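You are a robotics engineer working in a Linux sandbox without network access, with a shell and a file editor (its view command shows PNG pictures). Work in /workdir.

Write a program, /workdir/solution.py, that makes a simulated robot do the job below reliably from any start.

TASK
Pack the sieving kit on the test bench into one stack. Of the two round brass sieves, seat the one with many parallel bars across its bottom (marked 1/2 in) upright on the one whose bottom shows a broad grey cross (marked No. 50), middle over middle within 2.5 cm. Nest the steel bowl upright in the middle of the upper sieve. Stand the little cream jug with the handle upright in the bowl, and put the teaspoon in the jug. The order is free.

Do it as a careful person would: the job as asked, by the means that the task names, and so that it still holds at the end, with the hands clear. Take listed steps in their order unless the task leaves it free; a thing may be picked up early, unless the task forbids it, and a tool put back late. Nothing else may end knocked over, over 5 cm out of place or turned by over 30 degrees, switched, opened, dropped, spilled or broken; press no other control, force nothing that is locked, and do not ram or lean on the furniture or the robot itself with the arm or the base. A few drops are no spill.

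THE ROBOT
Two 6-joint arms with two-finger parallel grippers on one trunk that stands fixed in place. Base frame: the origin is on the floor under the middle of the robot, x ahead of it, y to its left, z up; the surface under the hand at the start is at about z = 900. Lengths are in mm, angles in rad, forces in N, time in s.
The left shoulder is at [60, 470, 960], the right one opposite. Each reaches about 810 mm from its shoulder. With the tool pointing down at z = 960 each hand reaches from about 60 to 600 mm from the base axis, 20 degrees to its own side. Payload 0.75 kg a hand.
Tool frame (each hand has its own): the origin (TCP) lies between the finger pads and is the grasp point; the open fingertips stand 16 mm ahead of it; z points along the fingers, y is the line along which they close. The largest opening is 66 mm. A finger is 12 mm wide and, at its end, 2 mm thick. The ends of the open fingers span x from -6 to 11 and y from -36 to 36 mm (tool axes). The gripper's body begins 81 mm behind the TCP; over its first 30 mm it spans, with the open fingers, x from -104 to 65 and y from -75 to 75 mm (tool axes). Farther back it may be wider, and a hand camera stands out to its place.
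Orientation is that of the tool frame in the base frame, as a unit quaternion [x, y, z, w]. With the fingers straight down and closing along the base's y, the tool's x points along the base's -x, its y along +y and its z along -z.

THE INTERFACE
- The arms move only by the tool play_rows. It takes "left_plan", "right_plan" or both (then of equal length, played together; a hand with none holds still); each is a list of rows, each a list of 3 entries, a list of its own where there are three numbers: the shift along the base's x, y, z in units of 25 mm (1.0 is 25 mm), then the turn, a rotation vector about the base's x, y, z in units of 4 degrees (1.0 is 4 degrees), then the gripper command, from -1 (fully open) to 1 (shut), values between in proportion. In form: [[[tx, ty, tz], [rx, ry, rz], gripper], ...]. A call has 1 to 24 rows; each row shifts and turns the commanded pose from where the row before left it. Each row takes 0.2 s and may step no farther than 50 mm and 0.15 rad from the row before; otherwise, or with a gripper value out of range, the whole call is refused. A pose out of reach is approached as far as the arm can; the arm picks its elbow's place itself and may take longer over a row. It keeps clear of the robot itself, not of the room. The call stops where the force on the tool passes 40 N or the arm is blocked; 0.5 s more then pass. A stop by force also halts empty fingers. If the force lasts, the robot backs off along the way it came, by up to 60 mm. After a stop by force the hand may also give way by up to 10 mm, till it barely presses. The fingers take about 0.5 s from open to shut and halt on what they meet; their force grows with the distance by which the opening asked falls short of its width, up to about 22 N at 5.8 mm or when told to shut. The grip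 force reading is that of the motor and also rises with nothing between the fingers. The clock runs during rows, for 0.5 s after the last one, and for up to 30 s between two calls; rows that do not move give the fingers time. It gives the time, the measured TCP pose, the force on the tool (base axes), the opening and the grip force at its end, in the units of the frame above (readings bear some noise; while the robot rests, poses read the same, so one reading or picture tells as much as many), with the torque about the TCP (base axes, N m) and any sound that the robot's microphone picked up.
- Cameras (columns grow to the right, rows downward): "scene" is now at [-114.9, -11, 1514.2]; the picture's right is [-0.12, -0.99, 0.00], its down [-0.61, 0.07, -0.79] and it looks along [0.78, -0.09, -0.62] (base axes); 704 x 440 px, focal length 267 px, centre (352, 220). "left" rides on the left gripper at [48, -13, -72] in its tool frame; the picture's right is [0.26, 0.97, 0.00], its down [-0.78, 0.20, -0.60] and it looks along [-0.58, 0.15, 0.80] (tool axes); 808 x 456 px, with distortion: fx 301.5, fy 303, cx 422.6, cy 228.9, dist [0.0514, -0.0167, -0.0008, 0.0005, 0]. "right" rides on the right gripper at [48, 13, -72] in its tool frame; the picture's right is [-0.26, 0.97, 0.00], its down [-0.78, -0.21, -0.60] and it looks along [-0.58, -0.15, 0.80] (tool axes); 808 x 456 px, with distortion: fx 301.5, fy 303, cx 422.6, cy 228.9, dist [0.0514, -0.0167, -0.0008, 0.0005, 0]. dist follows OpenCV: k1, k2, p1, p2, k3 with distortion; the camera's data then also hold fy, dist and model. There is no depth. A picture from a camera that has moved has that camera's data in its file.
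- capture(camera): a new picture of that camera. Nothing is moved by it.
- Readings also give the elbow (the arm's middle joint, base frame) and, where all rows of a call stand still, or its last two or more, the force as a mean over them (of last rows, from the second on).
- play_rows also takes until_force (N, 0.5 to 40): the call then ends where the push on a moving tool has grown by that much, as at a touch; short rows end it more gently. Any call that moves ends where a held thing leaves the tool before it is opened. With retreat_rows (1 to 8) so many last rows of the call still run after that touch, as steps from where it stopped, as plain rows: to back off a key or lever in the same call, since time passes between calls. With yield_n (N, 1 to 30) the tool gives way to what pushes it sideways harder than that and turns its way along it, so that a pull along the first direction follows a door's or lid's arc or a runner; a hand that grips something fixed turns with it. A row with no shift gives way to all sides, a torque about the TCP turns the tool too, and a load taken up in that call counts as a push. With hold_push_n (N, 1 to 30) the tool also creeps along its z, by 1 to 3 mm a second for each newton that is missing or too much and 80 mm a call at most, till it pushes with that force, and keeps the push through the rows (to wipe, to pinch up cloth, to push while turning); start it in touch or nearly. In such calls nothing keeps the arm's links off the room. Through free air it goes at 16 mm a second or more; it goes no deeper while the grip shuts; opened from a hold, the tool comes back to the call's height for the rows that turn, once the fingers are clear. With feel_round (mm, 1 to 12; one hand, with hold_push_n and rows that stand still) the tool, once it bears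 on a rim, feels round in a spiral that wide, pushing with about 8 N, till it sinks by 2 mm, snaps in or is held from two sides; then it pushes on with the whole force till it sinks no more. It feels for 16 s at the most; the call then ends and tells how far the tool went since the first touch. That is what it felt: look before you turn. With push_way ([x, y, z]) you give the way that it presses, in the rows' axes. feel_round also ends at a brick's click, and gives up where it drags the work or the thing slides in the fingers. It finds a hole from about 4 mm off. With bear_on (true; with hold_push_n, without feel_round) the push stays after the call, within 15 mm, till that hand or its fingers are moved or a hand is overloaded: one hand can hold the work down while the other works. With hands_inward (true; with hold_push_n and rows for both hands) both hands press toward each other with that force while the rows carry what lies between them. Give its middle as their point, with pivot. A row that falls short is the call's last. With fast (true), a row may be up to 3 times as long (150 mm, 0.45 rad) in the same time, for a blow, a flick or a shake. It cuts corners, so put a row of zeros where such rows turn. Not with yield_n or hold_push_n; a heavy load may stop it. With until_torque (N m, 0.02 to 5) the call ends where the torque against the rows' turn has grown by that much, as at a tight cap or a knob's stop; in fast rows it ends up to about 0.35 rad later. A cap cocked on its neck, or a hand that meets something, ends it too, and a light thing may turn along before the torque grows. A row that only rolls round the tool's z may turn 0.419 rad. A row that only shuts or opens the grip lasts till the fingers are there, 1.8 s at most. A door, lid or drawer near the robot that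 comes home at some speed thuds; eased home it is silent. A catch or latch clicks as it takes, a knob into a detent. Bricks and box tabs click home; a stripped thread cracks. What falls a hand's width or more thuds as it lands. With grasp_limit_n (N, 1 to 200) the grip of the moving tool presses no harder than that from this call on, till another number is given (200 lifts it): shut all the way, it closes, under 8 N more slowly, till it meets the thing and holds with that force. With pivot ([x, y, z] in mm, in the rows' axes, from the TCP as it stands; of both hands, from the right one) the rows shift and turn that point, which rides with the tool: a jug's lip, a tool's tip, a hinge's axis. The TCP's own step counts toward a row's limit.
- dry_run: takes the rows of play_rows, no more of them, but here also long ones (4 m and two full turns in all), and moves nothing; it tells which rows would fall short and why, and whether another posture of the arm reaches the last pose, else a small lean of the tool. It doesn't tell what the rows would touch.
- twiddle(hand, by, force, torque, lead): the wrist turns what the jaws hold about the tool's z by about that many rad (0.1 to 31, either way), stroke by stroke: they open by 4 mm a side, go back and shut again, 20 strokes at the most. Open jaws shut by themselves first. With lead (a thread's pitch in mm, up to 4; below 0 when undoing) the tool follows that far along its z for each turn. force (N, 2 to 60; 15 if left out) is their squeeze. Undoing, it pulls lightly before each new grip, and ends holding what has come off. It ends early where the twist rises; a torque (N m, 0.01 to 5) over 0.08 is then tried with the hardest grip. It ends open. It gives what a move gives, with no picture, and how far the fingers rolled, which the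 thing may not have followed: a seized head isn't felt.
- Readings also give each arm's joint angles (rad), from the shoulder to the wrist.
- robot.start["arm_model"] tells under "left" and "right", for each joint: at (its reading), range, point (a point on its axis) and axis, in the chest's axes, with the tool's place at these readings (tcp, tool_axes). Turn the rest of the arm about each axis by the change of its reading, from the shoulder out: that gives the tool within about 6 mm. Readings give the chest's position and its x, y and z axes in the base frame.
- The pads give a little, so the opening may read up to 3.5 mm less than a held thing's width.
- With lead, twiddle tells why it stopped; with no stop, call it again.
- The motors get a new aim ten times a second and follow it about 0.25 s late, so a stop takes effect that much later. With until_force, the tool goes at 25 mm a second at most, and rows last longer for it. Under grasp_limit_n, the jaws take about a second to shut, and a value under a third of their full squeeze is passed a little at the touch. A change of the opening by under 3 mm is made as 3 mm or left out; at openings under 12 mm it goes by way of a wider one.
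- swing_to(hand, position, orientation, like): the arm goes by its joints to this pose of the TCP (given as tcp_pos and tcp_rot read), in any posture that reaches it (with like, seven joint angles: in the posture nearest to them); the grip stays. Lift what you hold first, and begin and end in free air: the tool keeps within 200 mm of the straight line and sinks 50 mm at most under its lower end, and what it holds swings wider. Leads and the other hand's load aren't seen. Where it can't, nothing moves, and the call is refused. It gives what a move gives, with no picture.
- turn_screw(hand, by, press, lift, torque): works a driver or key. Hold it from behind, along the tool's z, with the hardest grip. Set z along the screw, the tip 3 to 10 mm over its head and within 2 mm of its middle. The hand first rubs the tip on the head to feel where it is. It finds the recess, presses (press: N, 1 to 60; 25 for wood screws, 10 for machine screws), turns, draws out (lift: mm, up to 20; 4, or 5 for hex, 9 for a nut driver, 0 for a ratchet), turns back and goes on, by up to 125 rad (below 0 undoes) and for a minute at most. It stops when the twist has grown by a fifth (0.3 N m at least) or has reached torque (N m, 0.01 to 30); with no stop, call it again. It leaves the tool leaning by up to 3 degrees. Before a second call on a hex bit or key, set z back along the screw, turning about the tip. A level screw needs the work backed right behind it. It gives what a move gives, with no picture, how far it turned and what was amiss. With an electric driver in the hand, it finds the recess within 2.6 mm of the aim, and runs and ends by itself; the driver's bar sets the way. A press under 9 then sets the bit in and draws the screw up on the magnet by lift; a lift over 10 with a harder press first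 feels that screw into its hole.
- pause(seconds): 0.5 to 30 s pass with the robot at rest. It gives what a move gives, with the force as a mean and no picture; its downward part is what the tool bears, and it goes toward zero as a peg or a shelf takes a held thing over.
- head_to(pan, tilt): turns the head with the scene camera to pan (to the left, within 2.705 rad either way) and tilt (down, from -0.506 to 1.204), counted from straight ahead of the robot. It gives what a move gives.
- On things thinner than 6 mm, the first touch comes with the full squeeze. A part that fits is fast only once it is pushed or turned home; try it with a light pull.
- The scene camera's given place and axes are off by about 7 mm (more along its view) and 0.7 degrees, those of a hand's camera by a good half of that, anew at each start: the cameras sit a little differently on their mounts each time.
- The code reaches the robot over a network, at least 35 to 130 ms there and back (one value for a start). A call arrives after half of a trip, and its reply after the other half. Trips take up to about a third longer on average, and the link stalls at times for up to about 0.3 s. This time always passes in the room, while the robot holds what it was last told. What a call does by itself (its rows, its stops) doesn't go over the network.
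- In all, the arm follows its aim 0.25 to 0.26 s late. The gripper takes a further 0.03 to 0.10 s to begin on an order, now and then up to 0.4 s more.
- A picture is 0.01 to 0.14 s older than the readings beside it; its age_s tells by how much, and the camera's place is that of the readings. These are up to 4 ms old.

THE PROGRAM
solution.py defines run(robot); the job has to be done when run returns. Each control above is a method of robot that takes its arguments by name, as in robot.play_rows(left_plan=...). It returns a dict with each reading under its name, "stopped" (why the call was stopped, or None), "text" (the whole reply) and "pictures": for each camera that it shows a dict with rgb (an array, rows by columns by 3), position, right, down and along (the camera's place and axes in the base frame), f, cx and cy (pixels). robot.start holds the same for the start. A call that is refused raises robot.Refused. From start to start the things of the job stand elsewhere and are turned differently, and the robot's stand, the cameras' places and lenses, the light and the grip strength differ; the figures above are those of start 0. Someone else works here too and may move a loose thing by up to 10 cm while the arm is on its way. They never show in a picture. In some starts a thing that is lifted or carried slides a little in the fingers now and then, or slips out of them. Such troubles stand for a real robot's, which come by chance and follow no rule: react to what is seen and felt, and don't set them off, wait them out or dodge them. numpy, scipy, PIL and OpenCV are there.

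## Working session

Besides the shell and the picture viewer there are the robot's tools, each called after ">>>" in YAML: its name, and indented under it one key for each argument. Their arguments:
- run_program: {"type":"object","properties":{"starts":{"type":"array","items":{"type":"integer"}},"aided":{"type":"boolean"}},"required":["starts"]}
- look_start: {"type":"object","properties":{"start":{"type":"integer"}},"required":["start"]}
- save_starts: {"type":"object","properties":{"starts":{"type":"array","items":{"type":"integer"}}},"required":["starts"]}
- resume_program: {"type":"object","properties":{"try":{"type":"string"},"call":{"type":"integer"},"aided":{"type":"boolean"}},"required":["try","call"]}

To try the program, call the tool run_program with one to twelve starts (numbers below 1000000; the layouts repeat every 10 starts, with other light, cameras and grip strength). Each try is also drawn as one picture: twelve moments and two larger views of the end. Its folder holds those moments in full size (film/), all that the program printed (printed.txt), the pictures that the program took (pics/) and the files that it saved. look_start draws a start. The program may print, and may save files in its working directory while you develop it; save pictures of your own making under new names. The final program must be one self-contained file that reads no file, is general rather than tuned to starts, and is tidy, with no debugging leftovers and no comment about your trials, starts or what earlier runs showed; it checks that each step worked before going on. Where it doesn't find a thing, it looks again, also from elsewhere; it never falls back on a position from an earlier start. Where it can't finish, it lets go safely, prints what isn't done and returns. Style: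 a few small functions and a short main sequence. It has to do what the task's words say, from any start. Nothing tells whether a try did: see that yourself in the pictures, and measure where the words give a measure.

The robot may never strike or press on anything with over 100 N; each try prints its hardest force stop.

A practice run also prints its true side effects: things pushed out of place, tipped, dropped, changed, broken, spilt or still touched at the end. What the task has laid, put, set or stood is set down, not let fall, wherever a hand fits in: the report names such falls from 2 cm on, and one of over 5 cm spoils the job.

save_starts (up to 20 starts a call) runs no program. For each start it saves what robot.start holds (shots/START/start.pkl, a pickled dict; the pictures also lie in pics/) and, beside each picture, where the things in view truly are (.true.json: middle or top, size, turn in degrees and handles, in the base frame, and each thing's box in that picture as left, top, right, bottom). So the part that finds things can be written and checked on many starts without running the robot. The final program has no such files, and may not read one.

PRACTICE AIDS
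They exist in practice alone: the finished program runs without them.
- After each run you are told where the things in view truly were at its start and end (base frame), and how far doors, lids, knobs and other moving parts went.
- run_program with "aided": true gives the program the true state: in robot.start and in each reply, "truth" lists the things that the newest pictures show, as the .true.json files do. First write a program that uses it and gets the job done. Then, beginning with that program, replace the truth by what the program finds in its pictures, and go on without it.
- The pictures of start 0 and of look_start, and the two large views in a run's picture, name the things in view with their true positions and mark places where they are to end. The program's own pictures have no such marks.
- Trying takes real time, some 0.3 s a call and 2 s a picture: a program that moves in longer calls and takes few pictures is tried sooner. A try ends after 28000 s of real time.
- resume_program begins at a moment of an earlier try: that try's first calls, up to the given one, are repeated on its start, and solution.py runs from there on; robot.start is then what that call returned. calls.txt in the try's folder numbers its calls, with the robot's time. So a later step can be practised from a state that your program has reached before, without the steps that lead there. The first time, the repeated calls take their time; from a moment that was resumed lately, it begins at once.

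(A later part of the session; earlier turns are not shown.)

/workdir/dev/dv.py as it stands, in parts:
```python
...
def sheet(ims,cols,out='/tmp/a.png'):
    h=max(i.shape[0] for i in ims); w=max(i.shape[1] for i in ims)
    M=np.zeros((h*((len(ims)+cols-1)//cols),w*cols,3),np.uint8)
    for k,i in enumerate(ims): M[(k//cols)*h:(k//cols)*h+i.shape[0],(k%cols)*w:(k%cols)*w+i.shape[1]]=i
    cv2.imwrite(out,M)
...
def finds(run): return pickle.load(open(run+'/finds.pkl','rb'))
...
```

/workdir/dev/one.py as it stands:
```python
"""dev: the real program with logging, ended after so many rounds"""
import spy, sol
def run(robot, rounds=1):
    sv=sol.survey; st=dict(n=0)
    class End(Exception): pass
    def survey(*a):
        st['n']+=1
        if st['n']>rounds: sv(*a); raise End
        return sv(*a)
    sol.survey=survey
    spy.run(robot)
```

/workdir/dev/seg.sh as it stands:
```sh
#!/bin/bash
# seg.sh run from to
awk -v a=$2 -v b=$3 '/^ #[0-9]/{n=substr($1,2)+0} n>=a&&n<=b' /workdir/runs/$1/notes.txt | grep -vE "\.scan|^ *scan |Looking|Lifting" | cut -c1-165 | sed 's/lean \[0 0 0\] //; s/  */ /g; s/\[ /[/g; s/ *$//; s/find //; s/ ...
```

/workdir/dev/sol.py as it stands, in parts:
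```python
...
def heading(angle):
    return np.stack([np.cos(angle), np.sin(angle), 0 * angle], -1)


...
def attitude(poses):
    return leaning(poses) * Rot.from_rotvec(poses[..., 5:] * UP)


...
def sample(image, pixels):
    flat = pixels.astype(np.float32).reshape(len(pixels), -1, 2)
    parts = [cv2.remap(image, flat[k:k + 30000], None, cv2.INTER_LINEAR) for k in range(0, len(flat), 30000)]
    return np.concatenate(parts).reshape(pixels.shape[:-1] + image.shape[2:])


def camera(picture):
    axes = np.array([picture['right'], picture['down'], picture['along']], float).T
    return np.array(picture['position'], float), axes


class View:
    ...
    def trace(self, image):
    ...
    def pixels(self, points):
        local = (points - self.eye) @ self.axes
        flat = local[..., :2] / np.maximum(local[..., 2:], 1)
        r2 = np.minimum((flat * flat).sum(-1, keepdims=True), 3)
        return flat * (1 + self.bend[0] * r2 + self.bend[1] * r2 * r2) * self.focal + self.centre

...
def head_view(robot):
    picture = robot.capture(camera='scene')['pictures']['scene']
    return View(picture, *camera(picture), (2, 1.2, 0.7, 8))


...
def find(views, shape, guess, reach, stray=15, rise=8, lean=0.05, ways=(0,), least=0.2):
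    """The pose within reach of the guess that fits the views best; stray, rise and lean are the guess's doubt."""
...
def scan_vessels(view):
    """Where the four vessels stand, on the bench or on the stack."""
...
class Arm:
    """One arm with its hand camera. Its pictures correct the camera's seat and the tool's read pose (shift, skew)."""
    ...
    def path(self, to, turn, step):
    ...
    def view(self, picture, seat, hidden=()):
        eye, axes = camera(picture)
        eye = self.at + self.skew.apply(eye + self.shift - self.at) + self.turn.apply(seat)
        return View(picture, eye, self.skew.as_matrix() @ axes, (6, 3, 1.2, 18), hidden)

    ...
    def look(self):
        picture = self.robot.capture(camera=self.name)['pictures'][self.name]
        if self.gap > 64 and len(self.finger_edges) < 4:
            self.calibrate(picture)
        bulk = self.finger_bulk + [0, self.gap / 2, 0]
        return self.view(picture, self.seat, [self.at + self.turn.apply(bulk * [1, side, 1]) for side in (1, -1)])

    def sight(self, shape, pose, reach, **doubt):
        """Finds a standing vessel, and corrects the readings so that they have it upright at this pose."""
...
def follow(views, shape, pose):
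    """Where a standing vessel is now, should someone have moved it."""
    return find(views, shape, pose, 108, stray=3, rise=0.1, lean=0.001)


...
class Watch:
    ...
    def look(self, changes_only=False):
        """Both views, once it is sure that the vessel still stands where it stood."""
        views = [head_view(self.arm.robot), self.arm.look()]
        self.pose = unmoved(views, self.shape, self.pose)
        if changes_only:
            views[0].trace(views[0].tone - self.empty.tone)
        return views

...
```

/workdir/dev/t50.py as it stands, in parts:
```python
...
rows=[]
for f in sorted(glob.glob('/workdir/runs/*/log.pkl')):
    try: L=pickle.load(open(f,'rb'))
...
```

View /tmp/m.png

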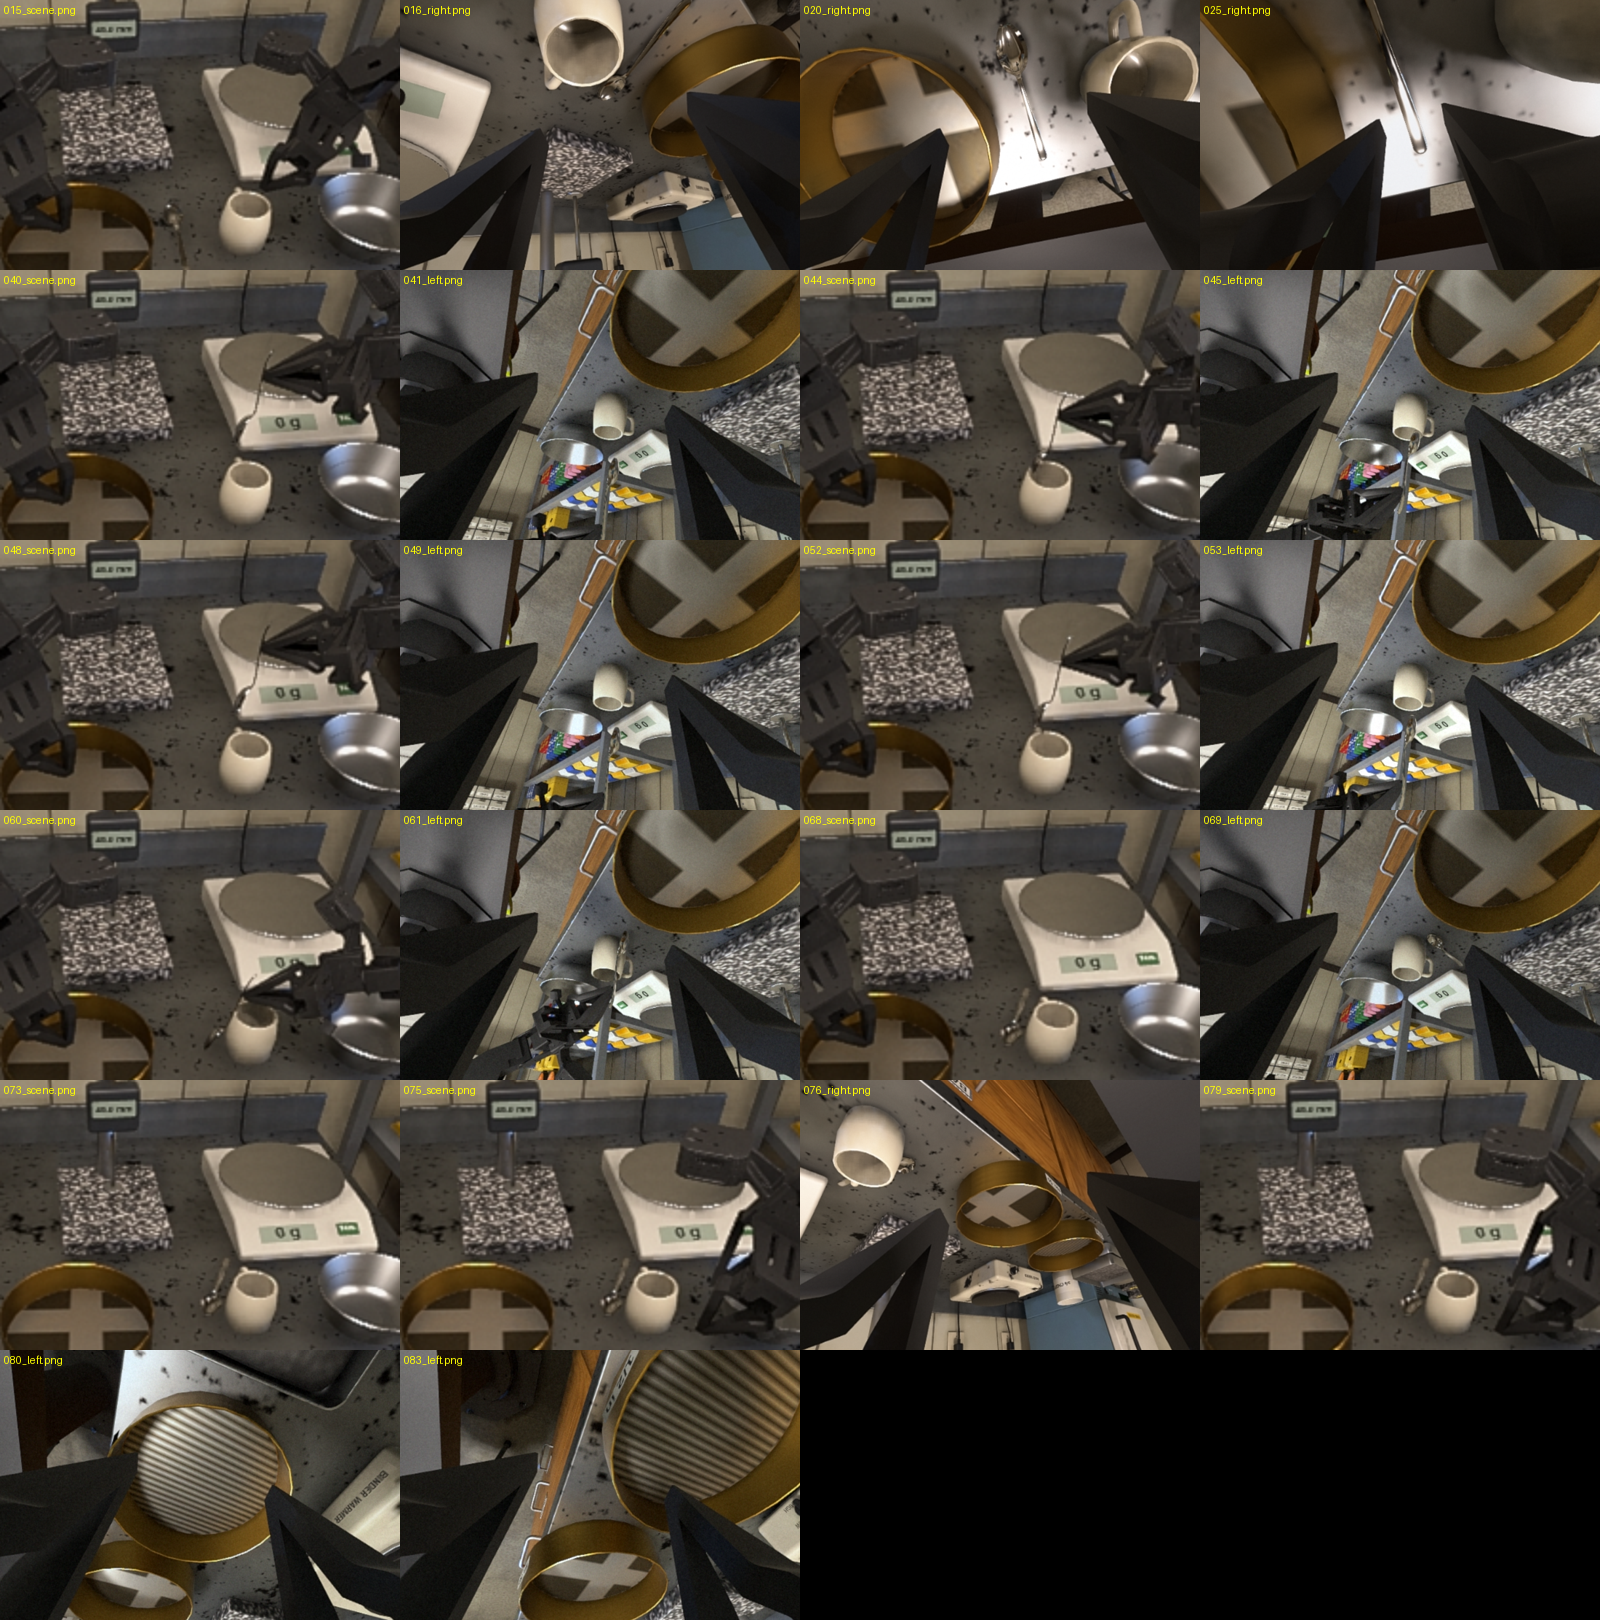

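```bash
cd /workdir; cat > solution.py <<'E'
import sys; sys.path.insert(0,'/workdir/dev')
import one
def run(robot): one.run(robot,1)
E
cat dev/dv.py; grep -hE "find \['s[0-9]+', 'l[0-9]+'\] teaspoon|stands" runs/02[459]*/notes.txt | sed 's/  */ /g; s/\[ /[/g; s/true.*//; s/'"'"'//g' | cut -c1-120 | head -70
```

```text
import sys; sys.path.insert(0,'/workdir/dev')
import numpy as np, cv2, json, pickle, glob, os
def load(png):
    pic=json.load(open(png[:-4]+'.json')); pic['rgb']=cv2.imread(png)[...,::-1].copy(); return pic
class Spy:
    """records the lines that a match draws"""
    def __init__(s,v): s.v=v; s.L=[]
    def __getattr__(s,k): return getattr(s.v,k)
    def along(s,lines,level): s.L.append(s.v.pixels(lines)); return s.v.along(lines,level)
def overlay(v,items,scale=2,box=None,text=''):
    im=cv2.resize(np.clip(v.rgb,0,255).astype(np.uint8)[...,::-1],None,fx=scale,fy=scale,interpolation=cv2.INTER_CUBIC)
    for k,(shape,pose) in enumerate(items):
        s=Spy(v); shape.match(s,np.array([pose],float),2)
        for L in s.L:
            for u,w in L.reshape(-1,2):
                if abs(u)<3000 and abs(w)<3000: cv2.circle(im,(int(round((u+.5)*scale-.5)),int(round((w+.5)*scale-.5))),1,[(0,255,0),(0,0,255),(255,255,0),(255,0,255),(0,255,255)][k%5],-1)
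    if box is not None: im=im[int(box[1]*scale):int(box[3]*scale),int(box[0]*scale):int(box[2]*scale)].copy()
    cv2.putText(im,text,(3,12),0,0.45,(0,255,0))
    return im
def sheet(ims,cols,out='/tmp/a.png'):
    h=max(i.shape[0] for i in ims); w=max(i.shape[1] for i in ims)
    M=np.zeros((h*((len(ims)+cols-1)//cols),w*cols,3),np.uint8)
    for k,i in enumerate(ims): M[(k//cols)*h:(k//cols)*h+i.shape[0],(k%cols)*w:(k%cols)*w+i.shape[1]]=i
    cv2.imwrite(out,M)
_M={}
def png(run,n):
    if run not in _M:
        L=pickle.load(open(run+'/log.pkl','rb')); ns=[i for i,c in enumerate(L) if c[0]=='capture']
        fs=sorted(f for f in glob.glob(run+'/pics/*.png') if not os.path.basename(f).startswith('000'))
        _M[run]=dict(zip(ns,fs[-len(ns):]))
    return _M[run][n]
def view(run,d):
    import sol
    v=sol.View(load(png(run,d['n'])),d['eye'],d['axes'],(2,1.2,0.7,8) if d['cam']=='scene' else (6,3,1.2,18),d['hidden']); v.n=d['n']; v.cam=d['cam']; return v
def finds(run): return pickle.load(open(run+'/finds.pkl','rb'))
def around(v,items,point,size,scale,text=''):
    u=v.pixels(np.array(point[:3],float)); h,w=v.rgb.shape[:2]; x=int(np.clip(u[0]-size/2,0,w-size)); y=int(np.clip(u[1]-size/2,0,h-size))
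    im=overlay(v,items,scale,(x,y,x+size,y+size))
    if getattr(v,'cam','scene')!='scene': im=im[::-1,::-1].copy()
    cv2.putText(im,text,(3,12),0,0.45,(0,255,0)); return im
 find [s66, l67] teaspoon q0.37 [525 -181 1097] d[-8 6 3] lean [60 -45 -122] ERR [22 6 -3] 
 find [s69, l70] teaspoon q0.43 [534 -185 1072] d[1 2 2] lean [62 -47 -129] ERR [23 7 0] 
 find [s75, l76] teaspoon q0.58 [539 -187 980] d[6 0 2] lean [64 -48 -127] ERR [31 6 0] 
 stands [s82] teaspoon q0.86 [541 -179 967] lean [77 -2 -102] ERR [27 5 1] 
 find [s34, l35] teaspoon q0.33 [407 -245 1093] d[-5 -5 0] lean [62 -45 -115] ERR [14 -6 -4] 
 find [s38, l39] teaspoon q0.38 [406 -242 1070] d[-7 1 1] lean [62 -44 -135] ERR [5 -4 -1] 
 find [s44, l45] teaspoon q0.38 [411 -241 968] d[-3 1 -9] lean [63 -45 -131] ERR [4 0 -5] 
 stands [s51] teaspoon q0.80 [422 -245 971] lean [-112 7 89] ERR [6 0 2] 
 find [s34, l35] teaspoon q0.40 [391 -180 1100] d[-7 -1 7] lean [67 -35 -115] ERR [-10 8 3] 
 find [s38, l39] teaspoon q0.27 [392 -180 1068] d[-7 1 0] lean [71 -37 -108] ERR [-17 9 3] 
 find [s45, l46] teaspoon q0.31 [403 -177 976] d[5 4 -3] lean [67 -34 -129] ERR [-9 13 3] 
 stands [s52] teaspoon q0.74 [382 -197 967] lean [-114 5 65] ERR [-31 2 2] 
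 find [s34, l35] teaspoon q0.32 [373 -209 1099] d[-10 -5 6] lean [65 -37 -118] ERR [7 6 2] 
 find [s38, l39] teaspoon q0.27 [387 -205 1068] d[2 1 0] lean [67 -36 -117] ERR [9 9 5] 
 find [s44, l45] teaspoon q0.45 [385 -206 970] d[-1 1 -7] lean [70 -39 -125] ERR [8 10 -1] 
 stands [s51] teaspoon q0.62 [392 -213 968] lean [-114 7 79] ERR [6 7 -2] 
 find [s34, l35] teaspoon q0.32 [410 -264 1105] d[-2 -9 12] lean [57 -44 -125] ERR [10 -14 1] 
 find [s38, l39] teaspoon q0.30 [415 -260 1065] d[1 -2 -3] lean [61 -47 -130] ERR [9 -13 0] 
 find [s45, l46] teaspoon q0.39 [417 -252 975] d[3 5 -2] lean [68 -50 -122] ERR [13 -6 1] 
 stands [s52] teaspoon q0.69 [389 -262 965] lean [-56 72 -1] ERR [-15 -20 -2] 
 find [s33, l34] teaspoon q0.32 [394 -189 1091] d[1 -16 -3] lean [69 -35 -104] ERR [-10 6 -19] 
 find [s37, l38] teaspoon q0.22 [392 -172 1087] d[-3 3 19] lean [68 -34 -124] ERR [-18 11 0] 
 find [s43, l44] teaspoon q0.32 [401 -168 975] d[5 6 -2] lean [70 -34 -129] ERR [-18 22 0] 
 stands [s50] teaspoon q0.64 [388 -190 966] lean [-108 -4 108] ERR [-31 7 -5] 
 find [s30, l31] teaspoon q0.40 [511 -169 1100] d[-5 9 1] lean [60 -42 -123] ERR [5 10 -5] 
 find [s33, l34] teaspoon q0.43 [512 -177 1075] d[-1 1 3] lean [64 -45 -124] ERR [5 10 -1] 
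 find [s39, l40] teaspoon q0.48 [519 -181 979] d[7 -3 1] lean [64 -45 -122] ERR [13 7 -1] 
 stands [s46] teaspoon q0.85 [518 -178 971] lean [-114 -5 92] ERR [7 11 0] 
 find [s33, l34] teaspoon q0.42 [400 -244 1092] d[-3 1 -2] lean [66 -46 -125] ERR [2 -10 -16] 
 find [s37, l38] teaspoon q0.34 [398 -244 1081] d[-6 4 15] lean [63 -46 -129] ERR [-5 -5 -1] 
 find [s44, l45] teaspoon q0.39 [409 -245 988] d[4 1 11] lean [63 -46 -120] ERR [0 0 16] 
 stands [s51] teaspoon q0.72 [413 -230 962] lean [70 -5 -95] ERR [-3 -1 -2] 
 find [s31, l32] teaspoon q0.42 [423 -235 1099] d[3 3 4] lean [63 -43 -121] ERR [15 0 -1] 
 find [s34, l35] teaspoon q0.39 [419 -236 1070] d[-2 2 2] lean [63 -45 -126] ERR [12 2 1] 
 find [s40, l41] teaspoon q0.39 [424 -233 986] d[3 5 8] lean [66 -44 -124] ERR [15 7 7] 
 stands [s47] teaspoon q0.61 [394 -248 969] lean [-107 47 34] ERR [-16 -2 3] 
 find [s54, l55] teaspoon q0.35 [455 -201 1087] d[-14 4 -1] lean [57 -42 -122] ERR [1 2 0] 
 find [s58, l59] teaspoon q0.25 [465 -201 1084] d[1 9 16] lean [64 -44 -135] ERR [6 8 19] 
 find [s64, l65] teaspoon q0.36 [468 -208 986] d[2 1 0] lean [67 -49 -114] ERR [11 7 14] 
 stands [s71] teaspoon q0.55 [468 -194 963] lean [64 11 -75] ERR [13 8 3] 
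 find [s33, l34] teaspoon q0.43 [401 -252 1087] d[-2 -8 -8] lean [62 -46 -120] ERR [0 -8 -8] 
 find [s37, l38] teaspoon q0.36 [397 -245 1077] d[-6 2 9] lean [62 -44 -133] ERR [-7 -4 3] 
 find [s43, l44] teaspoon q0.40 [411 -249 980] d[7 -2 2] lean [66 -45 -114] ERR [0 -2 9] 
 stands [s50] teaspoon q0.82 [405 -245 960] lean [68 -1 -107] ERR [-12 -13 -3] 
 find [s34, l35] teaspoon q0.40 [457 -255 1094] d[-5 -2 1] lean [55 -47 -130] ERR [3 -16 -5] 
 find [s38, l39] teaspoon q0.36 [465 -258 1077] d[2 1 7] lean [59 -52 -126] ERR [5 -14 2] 
 find [s45, l46] teaspoon q0.42 [468 -257 980] d[4 1 1] lean [61 -52 -133] ERR [9 -13 4] 
 stands [s52] teaspoon q0.73 [453 -251 959] lean [74 1 -64] ERR [-10 -15 -1] 
 find [s34, l35] teaspoon q0.37 [411 -182 1099] d[-3 -2 6] lean [66 -37 -118] ERR [9 6 1] 
 find [s38, l39] teaspoon q0.35 [414 -180 1069] d[-2 2 -1] lean [69 -38 -116] ERR [6 9 1] 
 find [s44, l45] teaspoon q0.32 [410 -178 971] d[-7 4 -7] lean [68 -37 -130] ERR [1 13 -6] 
 stands [s51] teaspoon q0.82 [427 -188 965] lean [-116 5 75] ERR [12 5 -5] 
 find [s36, l37] teaspoon q0.29 [403 -240 1104] d[-3 -10 9] lean [60 -41 -118] ERR [2 10 -8] 
 find [s40, l41] teaspoon q0.31 [409 -234 1074] d[1 -1 6] lean [62 -43 -127] ERR [1 13 0] 
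 find [s46, l47] teaspoon q0.42 [403 -231 965] d[-7 3 -14] lean [67 -43 -135] ERR [-6 18 -11] 
 stands [s53] teaspoon q0.72 [417 -223 964] lean [71 -4 -102] ERR [5 12 -2] 
```

>>> run_program:
  starts: [218,214]
  aided: true

```text
start 218: the program ran to its end; ended at 78 s after 55 calls; force stops 0; side effects: none; picture: runs/064_start218/film.png
truly, at the start (base frame, mm): test sieve middle [422.0, 214.0, 926.0], turned -94.0 degrees; test sieve middle [395.0, -25.0, 926.0], turned -95.0 degrees; weighing bowl middle [389.0, -426.0, 930.0], turned -84.0 degrees; creamer jug middle [412.0, -250.0, 937.0], turned 0.0 degrees; teaspoon middle [410.0, -165.0, 907.0], turned 0.0 degrees; pan of damp stone middle [410.0, 440.0, 952.0], turned -87.0 degrees; pan of damp stone middle [410.0, 440.0, 917.0], turned -90.0 degrees; tin of asphalt binder middle [410.0, 610.0, 927.0], turned 0.0 degrees; sample cup middle [560.0, 440.0, 955.0], turned 0.0 degrees; sample oven power switch middle [506.0, 665.0, 957.0], turned to -12.0 degrees (shut -12.0, open 12.0); asphalt core middle [410.0, 720.0, 931.0], turned 0.0 degrees; sample oven door middle [495.0, 773.0, 1137.0], turned to 0.0 degrees (shut 0.0, open 110.0); gauge plunger middle [655.0, -100.0, 1093.0], slid to -0.0 (shut 0.0, open 75.0); bench balance tare key middle [549.0, -455.0, 938.0], slid to -0.0 (shut 0.0, open 3.0)
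truly, at the end (base frame, mm): test sieve middle [422.0, 214.0, 926.0], turned -94.0 degrees; test sieve middle [395.0, -25.0, 926.0], turned -95.0 degrees; weighing bowl middle [389.0, -426.0, 930.0], turned -84.0 degrees; creamer jug middle [412.0, -250.0, 937.0], turned 0.0 degrees; teaspoon middle [416.0, -237.0, 967.0], turned -136.0 degrees; pan of damp stone middle [410.0, 440.0, 952.0], turned -87.0 degrees; pan of damp stone middle [410.0, 440.0, 917.0], turned -90.0 degrees; tin of asphalt binder middle [410.0, 610.0, 927.0], turned 0.0 degrees; asphalt core middle [410.0, 720.0, 931.0], turned 0.0 degrees; sample cup middle [560.0, 440.0, 955.0], turned 0.0 degrees; sample oven power switch middle [506.0, 665.0, 957.0], turned to -12.0 degrees (shut -12.0, open 12.0); bench balance tare key middle [549.0, -455.0, 938.0], slid to -0.0 (shut 0.0, open 3.0); sample oven door middle [495.0, 773.0, 1137.0], turned to 0.0 degrees (shut 0.0, open 110.0)
truly, parts that move: sample oven power switch turns from -12 (shut) to 12 (open) degrees: -12 at the start, -12 to -12 on the way, -12 at the end; sample oven door turns from 0 (shut) to 110 (open) degrees: 0 at the start, 0 to 0 on the way, 0 at the end; gauge plunger slides from 0 (shut) to 75 (open) mm: -0 at the start, -0 to -0 on the way, -0 at the end; bench balance tare key slides from 0 (shut) to 3 (open) mm: -0 at the start, -0 to -0 on the way, -0 at the end; hot plate dial turns from 0 (shut) to 140 (open) degrees: 0 at the start, 0 to 0 on the way, 0 at the end; bags drawer slides from 0 (shut) to 368 (open) mm: 0 at the start, 0 to 0 on the way, 0 at the end
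one.run.<locals>.End

start 214: the program ran to its end; ended at 71 s after 55 calls; force stops 0; side effects: none; picture: runs/064_start214/film.png
truly, at the start (base frame, mm): test sieve middle [530.0, 260.0, 926.0], turned 0.0 degrees; test sieve middle [496.0, 23.0, 926.0], turned -87.0 degrees; weighing bowl middle [545.0, -297.0, 930.0], turned 0.0 degrees; creamer jug middle [512.0, -200.0, 937.0], turned 0.0 degrees; teaspoon middle [469.0, -138.0, 907.0], turned 180.0 degrees; pan of damp stone middle [510.0, 490.0, 952.0], turned -87.0 degrees; pan of damp stone middle [510.0, 490.0, 917.0], turned -90.0 degrees; tin of asphalt binder middle [510.0, 660.0, 927.0], turned 0.0 degrees; sample cup middle [660.0, 490.0, 955.0], turned 0.0 degrees; asphalt core middle [510.0, 770.0, 931.0], turned 0.0 degrees; sample oven power switch middle [606.0, 715.0, 957.0], turned to -12.0 degrees (shut -12.0, open 12.0)
truly, at the end (base frame, mm): test sieve middle [530.0, 260.0, 926.0], turned 0.0 degrees; test sieve middle [496.0, 23.0, 926.0], turned -87.0 degrees; weighing bowl middle [547.0, -302.0, 930.0], turned 1.0 degrees; creamer jug middle [511.0, -207.0, 937.0], turned 2.0 degrees; teaspoon middle [513.0, -190.0, 968.0], turned -138.0 degrees; pan of damp stone middle [510.0, 490.0, 952.0], turned -87.0 degrees; pan of damp stone middle [510.0, 490.0, 917.0], turned -90.0 degrees; tin of asphalt binder middle [510.0, 660.0, 927.0], turned 0.0 degrees
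truly, parts that move: sample oven power switch turns from -12 (shut) to 12 (open) degrees: -12 at the start, -12 to -12 on the way, -12 at the end; hot plate dial turns from 0 (shut) to 140 (open) degrees: 0 at the start, 0 to 0 on the way, 0 at the end; gauge plunger slides from 0 (shut) to 75 (open) mm: -0 at the start, -0 to -0 on the way, -0 at the end; bench balance tare key slides from 0 (shut) to 3 (open) mm: -0 at the start, -0 to -0 on the way, -0 at the end; bags drawer slides from 0 (shut) to 368 (open) mm: 0 at the start, 0 to 0 on the way, 0 at the end; discs drawer slides from 0 (shut) to 368 (open) mm: 0 at the start, 0 to 0 on the way, 0 at the end
one.run.<locals>.End
```

```bash
cd /workdir; cp dev/sol.py solution.py; bash dev/seg.sh 064_start218 10 64 | cut -c1-150
```

```text
 #11 r d [120 202 -56] at [367 -272 1104] F [-10 -6 -6] gap 65.9
 #12 r d [5 3 -49] at [375 -265 1062] F [1 -1 5] gap 65.9
 [s13] jug q0.80 [397 -230 900] d[0 0 0] ERR [-2 20 0] true [398 -250 900] tilt 0 yaw 0.0
 [r14] jug q0.76 [399 -263 900] d[3 -34 0] lean [-3 -1 0] ERR [1 -13 0] true [398 -250 900] tilt 0 yaw 0.0
 shift [-1. 25. 0.] skew [2.9 0.8 0. ]
 #15 r d [39 96 39] at [416 -167 1079] F [15 16 6] gap 65.9
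 #16 r d [-2 -2 -28] at [414 -169 1052] F [14 15 4] gap 65.9
 [r17] teaspoon q0.29 [412 -147 901] d[3 -3 1] lean [0 0 3] ERR [2 18 1] true [410 -165 907] tilt 0 yaw 0.0
 #18 r d [-41 -6 -50] at [373 -178 1003] F [13 14 2] gap 28.1
 #19 r d [0 3 -51] at [369 -176 970] F [1 0 7] gap 28.1
 #20 r d [4 1 -18] at [371 -177 949] F [-5 -4 1] gap 28.1
 [r21] teaspoon q0.71 [411 -143 900] d[-1 4 0] lean [0 0 5] ERR [1 22 0] true [410 -165 907] tilt 0 yaw 0.0
 #22 r d [1 5 -10] at [373 -172 939] F [-4 -4 3] gap 24.1
 #23 r d [-1 0 -10] at [374 -171 932] F [2 0 6] gap 24.1
 #24 r PUSH 3.4s [0 0 0] at [374 -170 915] F [0 1 16] gap 24.4
 #25 r d [-1 -2 0] at [374 -170 915] F [5 8 17] gap 24.4
 #26 r PUSH 3.5s [0 0 0] at [374 -170 915] F [4 4 10] gap 24.1
 #27 r d [0 0 0] at [374 -173 915] F [-1 -3 8] gap 7.0
 #28 r d [0 0 131] at [373 -171 1023] F [1 2 -9] gap 7.0
 #29 r d [1 -2 23] at [374 -171 1045] F [0 2 -9] gap 7.0
 #30 r d [22 -70 83] at [398 -241 1139] F [13 5 5] gap 7.0
 #31 r d [2 -6 7] at [402 -248 1148] F [14 3 5] gap 7.0
 #32 r d [-4 1 -12] at [397 -245 1136] F [12 4 5] gap 7.0
 [s33, l34] jug q0.72 [397 -230 900] d[0 0 0] ERR [-2 20 1] true [398 -250 900] tilt 0 yaw 0.0
 [s33, l34] teaspoon q0.39 [401 -225 1086] d[-1 -10 -7] lean [66 -43 -116] ERR [0 18 -14] true [397 -249 1101] tilt 80 yaw -141.0
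 #35 r d [9 6 -15] at [400 -242 1129] F [-3 0 0] gap 7.0
 #36 r d [6 2 -9] at [406 -240 1117] F [-10 -2 -6] gap 7.0
 [s37, l38] jug q0.72 [397 -230 900] d[0 0 0] ERR [-2 20 1] true [398 -250 900] tilt 0 yaw 0.0
 [s37, l38] teaspoon q0.38 [402 -214 1076] d[-2 3 10] lean [63 -41 -130] ERR [-5 21 -3] true [403 -241 1081] tilt 78 yaw -166.0
 #39 r d [-2 -2 -13] at [405 -240 1109] F [0 0 6] gap 6.7
 #40 r d [-1 -2 -5] at [404 -242 1104] F [0 0 6] gap 6.7
 #41 r d [0 0 -25] at [405 -243 1079] F [0 -1 6] gap 6.7
 #42 r d [-1 1 -31] at [404 -243 1049] F [0 -2 6] gap 6.7
 #43 r d [0 1 -30] at [404 -243 1019] F [2 -1 7] gap 6.7
 [s44, l45] jug q0.61 [397 -230 900] d[1 -1 0] ERR [-1 20 1] true [398 -250 900] tilt 0 yaw 0.0
 [s44, l45] teaspoon q0.38 [409 -215 982] d[4 2 4] lean [69 -42 -119] ERR [-1 26 3] true [406 -247 981] tilt 80 yaw -142.0
== let_go [right]
 #46 r d [0 0 0] at [404 -242 1017] F [-2 0 4] gap 28.9
 #47 r d [-13 -25 11] at [393 -264 1018] F [14 4 -3] gap 28.9
 #48 r d [-23 -39 26] at [371 -304 1046] F [14 2 -2] gap 28.9
 #49 r d [0 0 44] at [370 -305 1085] F [4 1 -9] gap 28.9
 #50 r d [-120 -165 75] at [249 -469 1171] F [-8 0 -10] gap 65.9
 [s51, l52] jug q0.68 [397 -230 900] d[0 1 0] ERR [-1 20 1] true [398 -250 900] tilt 0 yaw 0.0
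 stands [s51] teaspoon q0.70 [395 -230 969] lean [-106 -31 140] ERR [-23 14 -1] true [416 -237 967] tilt 67 yaw -136.0
== survey []
 #53 l d [-40 465 41] at [253 470 1161] F [2 1 -6] gap 65.9
Traceback (most recent call last):
 File "/workdir/dev/spy.py", line 78, in run
 File "/workdir/dev/sol.py", line 855, in run
 File "/workdir/dev/spy.py", line 58, in g
 File "/workdir/dev/one.py", line 8, in survey
one.run.<locals>.End
```

```bash
cd /workdir; cat > dev/t52.py <<'E'
import sys,glob,numpy as np,cv2,pickle
sys.path.insert(0,'/workdir/dev'); import sol,dv
cases=[]
for run in sorted(glob.glob('/workdir/runs/*/')):
    if int(run.split('/')[-2][:3])<22: continue
    try: F=dv.finds(run)
    except Exception: continue
    eh=ew=None; jug=None; seen=0
    for i,f in enumerate(F):
        cams=[v['cam'] for v in f['views']]
        if f['kind']=='find' and f['shape']=='jug' and len(cams)==1 and f['k'].get('rise')==3 and f['k']['reach']==60:
            ew=f['views'][0]; eh=F[i-1]['views'][0]; seen=0
        if f['shape']=='jug' and len(cams)==2: jug=f
        if f['kind']=='find' and f['shape']=='teaspoon' and len(cams)==2 and ew and f['truth'] and seen<3:
            cases.append((run,seen,f,eh,ew,jug)); seen+=1
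        if f['kind']=='stands' and ew: cases.append((run,'stands',dict(f,views=jug['views']),eh,ew,jug))
pickle.dump(cases,open('/tmp/cases.pkl','wb')); print(len(cases),len({c[0] for c in cases}))
ims=[]
for run,k,f,eh,ew,jug in cases:
    if k!=0: continue
    v=dv.view(run,f['views'][1]); e=dv.view(run,ew)
    u=v.pixels(f['pose'][:3]-[0,0,45]).astype(int); x=np.clip(u[0]-65,0,808-130); y=np.clip(u[1]-100,0,456-200)
    d=np.clip(128+400*(v.tone-e.tone),0,255).astype(np.uint8)
    im=np.hstack([v.rgb[y:y+200,x:x+130],d[y:y+200,x:x+130]])[::-1,::-1,::-1].copy(); cv2.putText(im,run.split('/')[-2][:3]+run.split('start')[-1],(3,12),0,0.45,(0,255,0)); ims.append(im)
dv.sheet(ims,6)
E
python3 dev/t52.py
```

```text
64 16
```

View /tmp/a.png

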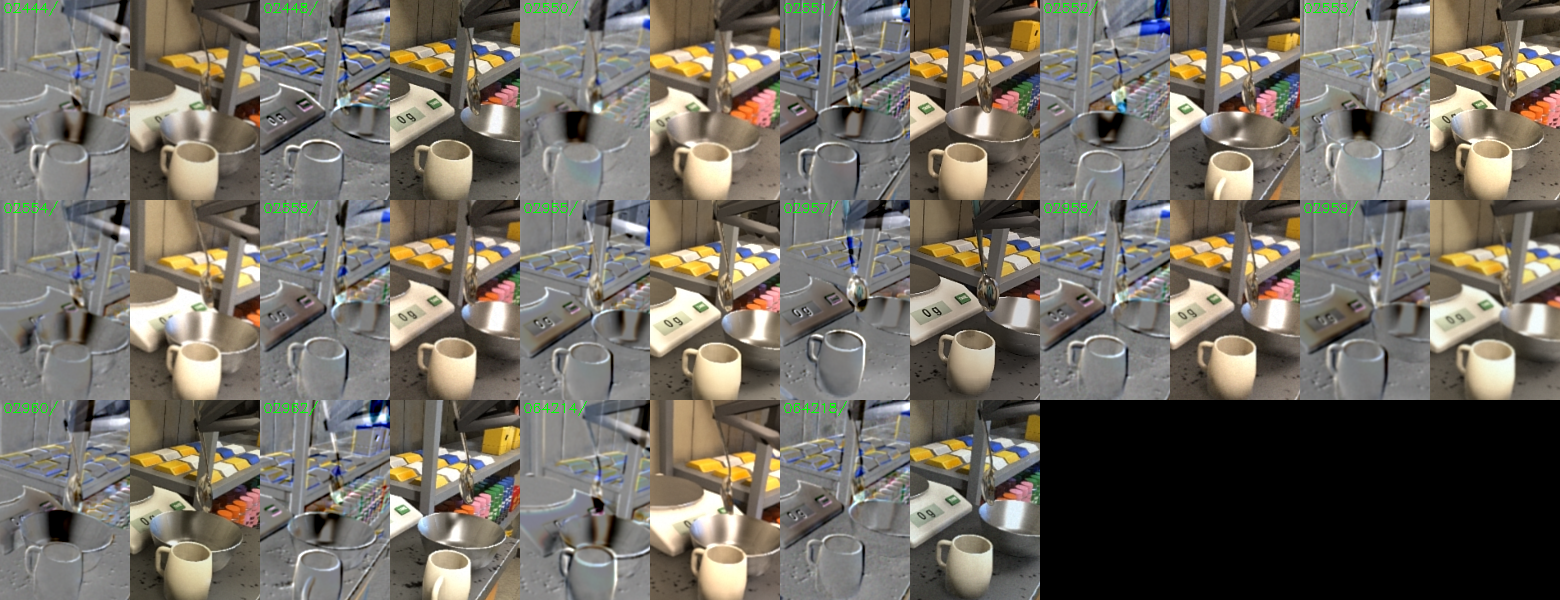

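```bash
cd /workdir; cat > dev/t53.py <<'E'
"""rebuilds the watcher's views of an unlogged run"""
import sys,glob,numpy as np,cv2,pickle
sys.path.insert(0,'/workdir/dev'); import sol,dv
from scipy.spatial.transform import Rotation as Rot
S=pickle.load(open('/workdir/shots/0/start.pkl','rb'))
class Fake:
    def __init__(s,run): s.dir='/workdir/runs/%s/pics/'%run; s.readings={}; s.start={'pictures':{h:s.load(0,h) for h in('left','right')}}
    def load(s,n,cam):
        p=dv.load(s.dir+'%03d_%s.png'%(n,cam))
        if cam!='scene':
            e0,a0=sol.camera(S['pictures'][cam]); R0=Rot.from_quat(S[cam+'_tcp_rot']); e,a=sol.camera(p)
            R=Rot.from_matrix(a@a0.T)*R0
            s.readings.update({cam+'_tcp_rot':R.as_quat(),cam+'_tcp_pos':e-R.apply(R0.inv().apply(e0-S[cam+'_tcp_pos'])),cam+'_finger_gap':66})
        return p
    def capture(s,camera): return {'pictures':{camera:s.pic}}
    def at(s,n,cam): s.pic=s.load(n,cam)
if __name__=='__main__':
    r=Fake('063_start218'); print([f[-13:-4] for f in sorted(glob.glob(r.dir+'*.png'))][:12])
    arm=sol.Arm(r,'left',r.readings)
    ns=[int(f.split('/')[-1][:3]) for f in sorted(glob.glob(r.dir+'*_left.png'))]
    def head(n): r.at(n,'scene'); return sol.head_view(r)
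    def left(n): r.at(n,'left'); return arm.look()
    where=sol.scan_vessels(head(4))
    r.at(ns[1],'left'); arm.sight(sol.CROSS,where[sol.CROSS],60,stray=25,rise=10,lean=0.06)
    eh=head(ns[2]-1); jug=sol.follow([eh],sol.JUG,where[sol.JUG]); r.at(ns[2],'left'); arm.sight(sol.JUG,jug,60,stray=25,rise=3,lean=0.005); ew=left(ns[2])
    out=dict(jug=jug,eh=eh,ew=ew,looks=[[head(40),left(41)]])
    r.at(45,'left'); arm.sight(sol.JUG,jug,60,stray=25,rise=3,lean=0.005)
    out['looks']+=[[head(n-1),left(n)] for n in(49,53,61,69)]
    pickle.dump(out,open('/tmp/c218.pkl','wb')); print(jug,arm.shift,arm.skew.as_rotvec(degrees=True))
E
python3 dev/t53.py
cat > dev/t54.py <<'E'
import sys,glob,numpy as np,cv2,pickle
sys.path.insert(0,'/workdir/dev'); import sol,dv
def plain(v,e): return v.tone
def morph(v,e,k=3):
    K=np.ones((k,k)); return v.tone-np.clip(v.tone,cv2.erode(e.tone,K),cv2.dilate(e.tone,K))
def flow(v,e):
    g=[cv2.cvtColor(x.rgb,cv2.COLOR_RGB2GRAY) for x in(v,e)]
    f=cv2.calcOpticalFlowFarneback(*g,None,0.5,3,41,3,5,1.1,0)
    return sol.sample(e.tone,f+np.dstack(np.meshgrid(range(f.shape[1]),range(f.shape[0]))))
def dis(v,e):
    g=[cv2.cvtColor(x.rgb,cv2.COLOR_RGB2GRAY) for x in(v,e)]
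    f=cv2.DISOpticalFlow_create(cv2.DISOPTICAL_FLOW_PRESET_MEDIUM).calc(*g,None)
    return sol.sample(e.tone,f+np.dstack(np.meshgrid(range(f.shape[1]),range(f.shape[0]))))
M=dict(plain=plain,morph=morph,flow=lambda v,e:v.tone-flow(v,e),dis=lambda v,e:v.tone-dis(v,e))
if __name__=='__main__':
    C=pickle.load(open('/tmp/c218.pkl','rb')); ims=[]
    S=[(l[1],C['ew'],C['jug'][:3]+[0,0,h]) for l,h in zip(C['looks'],(150,150,130,70,70))]
    for run,k,f,eh,ew,jug in pickle.load(open('/tmp/cases.pkl','rb')):
        if k==0 and run[-3:-1] in('51','57','14'): S.append((dv.view(run,f['views'][1]),dv.view(run,ew),f['pose'][:3]-[0,0,45]))
    for v,e,p in S:
        u=v.pixels(p).astype(int); x=np.clip(u[0]-50,0,808-100); y=np.clip(u[1]-90,0,456-180)
        T=[v.rgb]+[np.clip(128+400*M[m](v,e),0,255).astype(np.uint8) for m in('morph','flow','dis')]
        ims.append(cv2.resize(np.hstack([t[y:y+180,x:x+100][::-1,::-1,::-1] for t in T]),None,fx=1.3,fy=1.3))
    dv.sheet(ims,3)
E
python3 dev/t54.py
```

```text
['/000_left', '000_right', '000_scene', '004_scene', '007_scene', '/008_left', '010_scene', '/011_left', '015_scene', '016_right', '020_right', '025_right']
[ 3.96673450e+02 -2.29564997e+02  9.00004691e+02  1.86566295e-05
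 -2.37628567e-05  0.00000000e+00] [-15.5910989   28.03786282  13.13189296] [-0.79049127 -2.70931281 -0.00613849]
```

View /tmp/a.png

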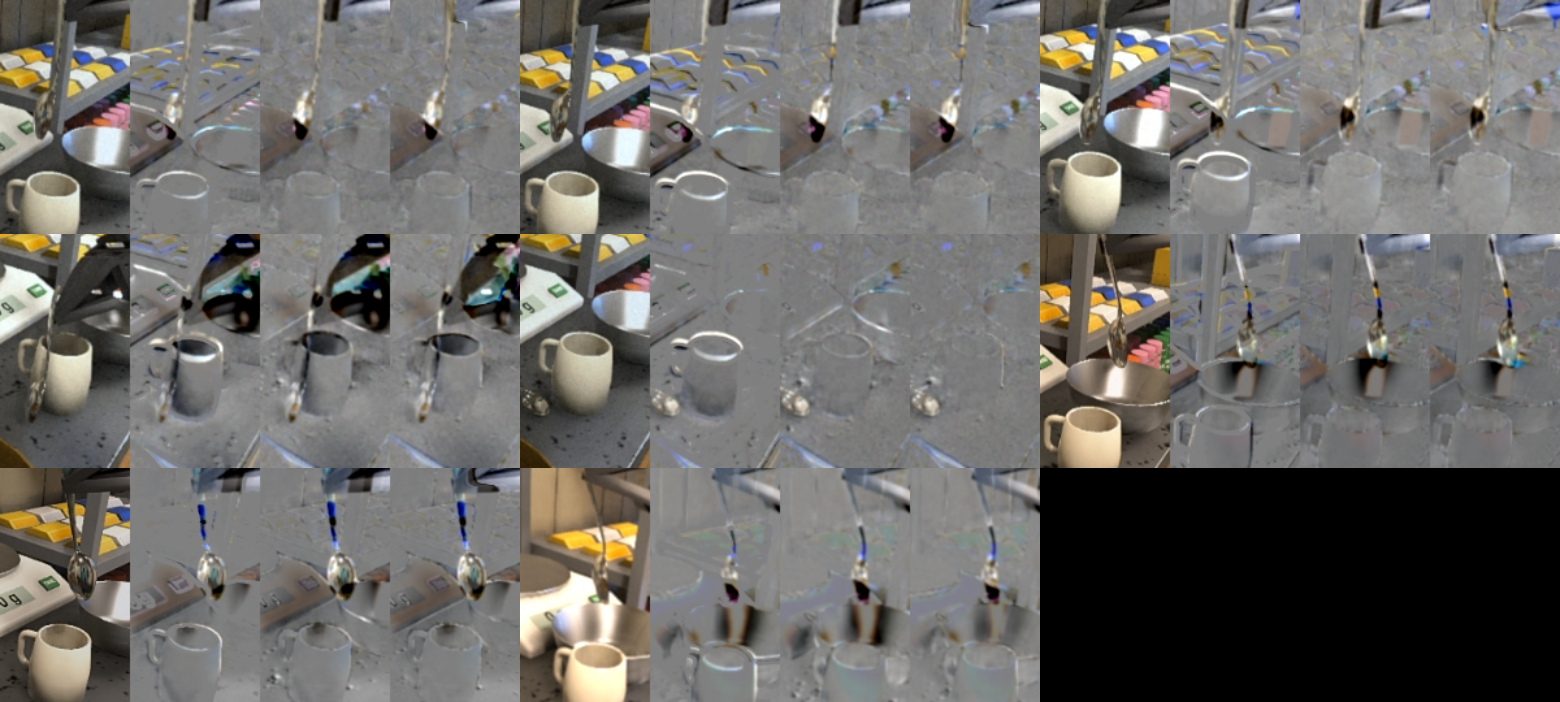

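```bash
cd /workdir; cat > dev/t55.py <<'E'
import sys,glob,numpy as np,cv2,pickle,time
sys.path.insert(0,'/workdir/dev'); import sol,dv,t54
from multiprocessing import Pool
cv2.setNumThreads(1)
cases=[c for c in pickle.load(open('/tmp/cases.pkl','rb')) if c[1] in(0,1)]
VAR={'old':(0,dict(reach=28,stray=8)),'flow28':(1,dict(reach=28,stray=8)),'flow44':(1,dict(reach=44,stray=15)),'both44':(2,dict(reach=44,stray=15))}
def job(c):
    run,k,f,eh,ew,jug=c; out={}; rng=np.random.default_rng(1)
    E=[dv.view(run,eh),dv.view(run,ew)]
    true=f['truth'][0]+jug['pose'][:3]-jug['truth'][0]
    offs=[np.zeros(3)]+[np.r_[30*sol.heading(a)[:2],rng.normal()*6] for a in rng.uniform(0,6.28)+np.array([0,1.57,3.14,4.71])]
    for name,(mode,kw) in VAR.items():
        V=[dv.view(run,v) for v in f['views']]
        V[0].trace(V[0].tone-(t54.flow(V[0],E[0]) if mode==2 else E[0].tone))
        if mode: V[1].trace(V[1].tone-t54.flow(V[1],E[1]))
        res=[]
        for o in offs:
            g=f['guess'].copy()
            if o.any(): g[:3]=true-sol.attitude(g).apply([0,0,7])+o
            q={}; acc=sol.accepted; sol.accepted=lambda s,p,qq,l: (q.update(q=qq),p)[1]
            t=time.time(); p=sol.find(V,sol.SPOON,g,**kw); sol.accepted=acc
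            e=p[:3]+sol.attitude(p).apply([0,0,7])-true
            res.append((np.hypot(*e[:2]),e[2],q['q'],time.time()-t))
        out[name]=res
    return out
if __name__=='__main__':
    R=Pool(2).map(job,cases)
    for n in VAR:
        A=np.array([r[n] for r in R])
        for lab,B in(('own',A[:,0]),('off30',A[:,1:].reshape(-1,4))):
            print(n,lab,'xy p50/90/max',np.percentile(B[:,0],[50,90,100]).round(),'|z|',np.percentile(abs(B[:,1]),[50,90,100]).round(),'q min/10/50',np.percentile(B[:,2],[0,10,50]).round(2),'bad',(B[:,0]>13).sum(),'bad&accepted',((B[:,0]>13)&(B[:,2]>0.2)).sum(),'of',len(B),'t %.2f'%B[:,3].mean())
E
time python3 dev/t55.py
```

```text
old own xy p50/90/max [ 4.  7. 11.] |z| [ 2.  9. 17.] q min/10/50 [0.2  0.28 0.37] bad 0 bad&accepted 0 of 32 t 0.41
old off30 xy p50/90/max [ 5. 16. 43.] |z| [ 3. 14. 22.] q min/10/50 [0.18 0.23 0.31] bad 20 bad&accepted 17 of 128 t 0.41
flow28 own xy p50/90/max [4. 8. 9.] |z| [ 1. 10. 23.] q min/10/50 [0.24 0.26 0.35] bad 0 bad&accepted 0 of 32 t 0.41
flow28 off30 xy p50/90/max [ 6. 13. 31.] |z| [ 2. 13. 22.] q min/10/50 [0.17 0.2  0.29] bad 12 bad&accepted 9 of 128 t 0.41
flow44 own xy p50/90/max [ 5.  9. 10.] |z| [ 2. 10. 22.] q min/10/50 [0.24 0.27 0.35] bad 0 bad&accepted 0 of 32 t 0.42
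flow44 off30 xy p50/90/max [ 5. 10. 16.] |z| [ 1. 10. 17.] q min/10/50 [0.21 0.25 0.33] bad 4 bad&accepted 4 of 128 t 0.42
both44 own xy p50/90/max [ 4.  9. 11.] |z| [ 2.  8. 23.] q min/10/50 [0.23 0.27 0.36] bad 0 bad&accepted 0 of 32 t 0.42
both44 off30 xy p50/90/max [ 5.  9. 16.] |z| [ 1. 11. 16.] q min/10/50 [0.21 0.25 0.34] bad 2 bad&accepted 2 of 128 t 0.42
real	2m30.514s
user	4m56.459s
sys	0m1.237s
```

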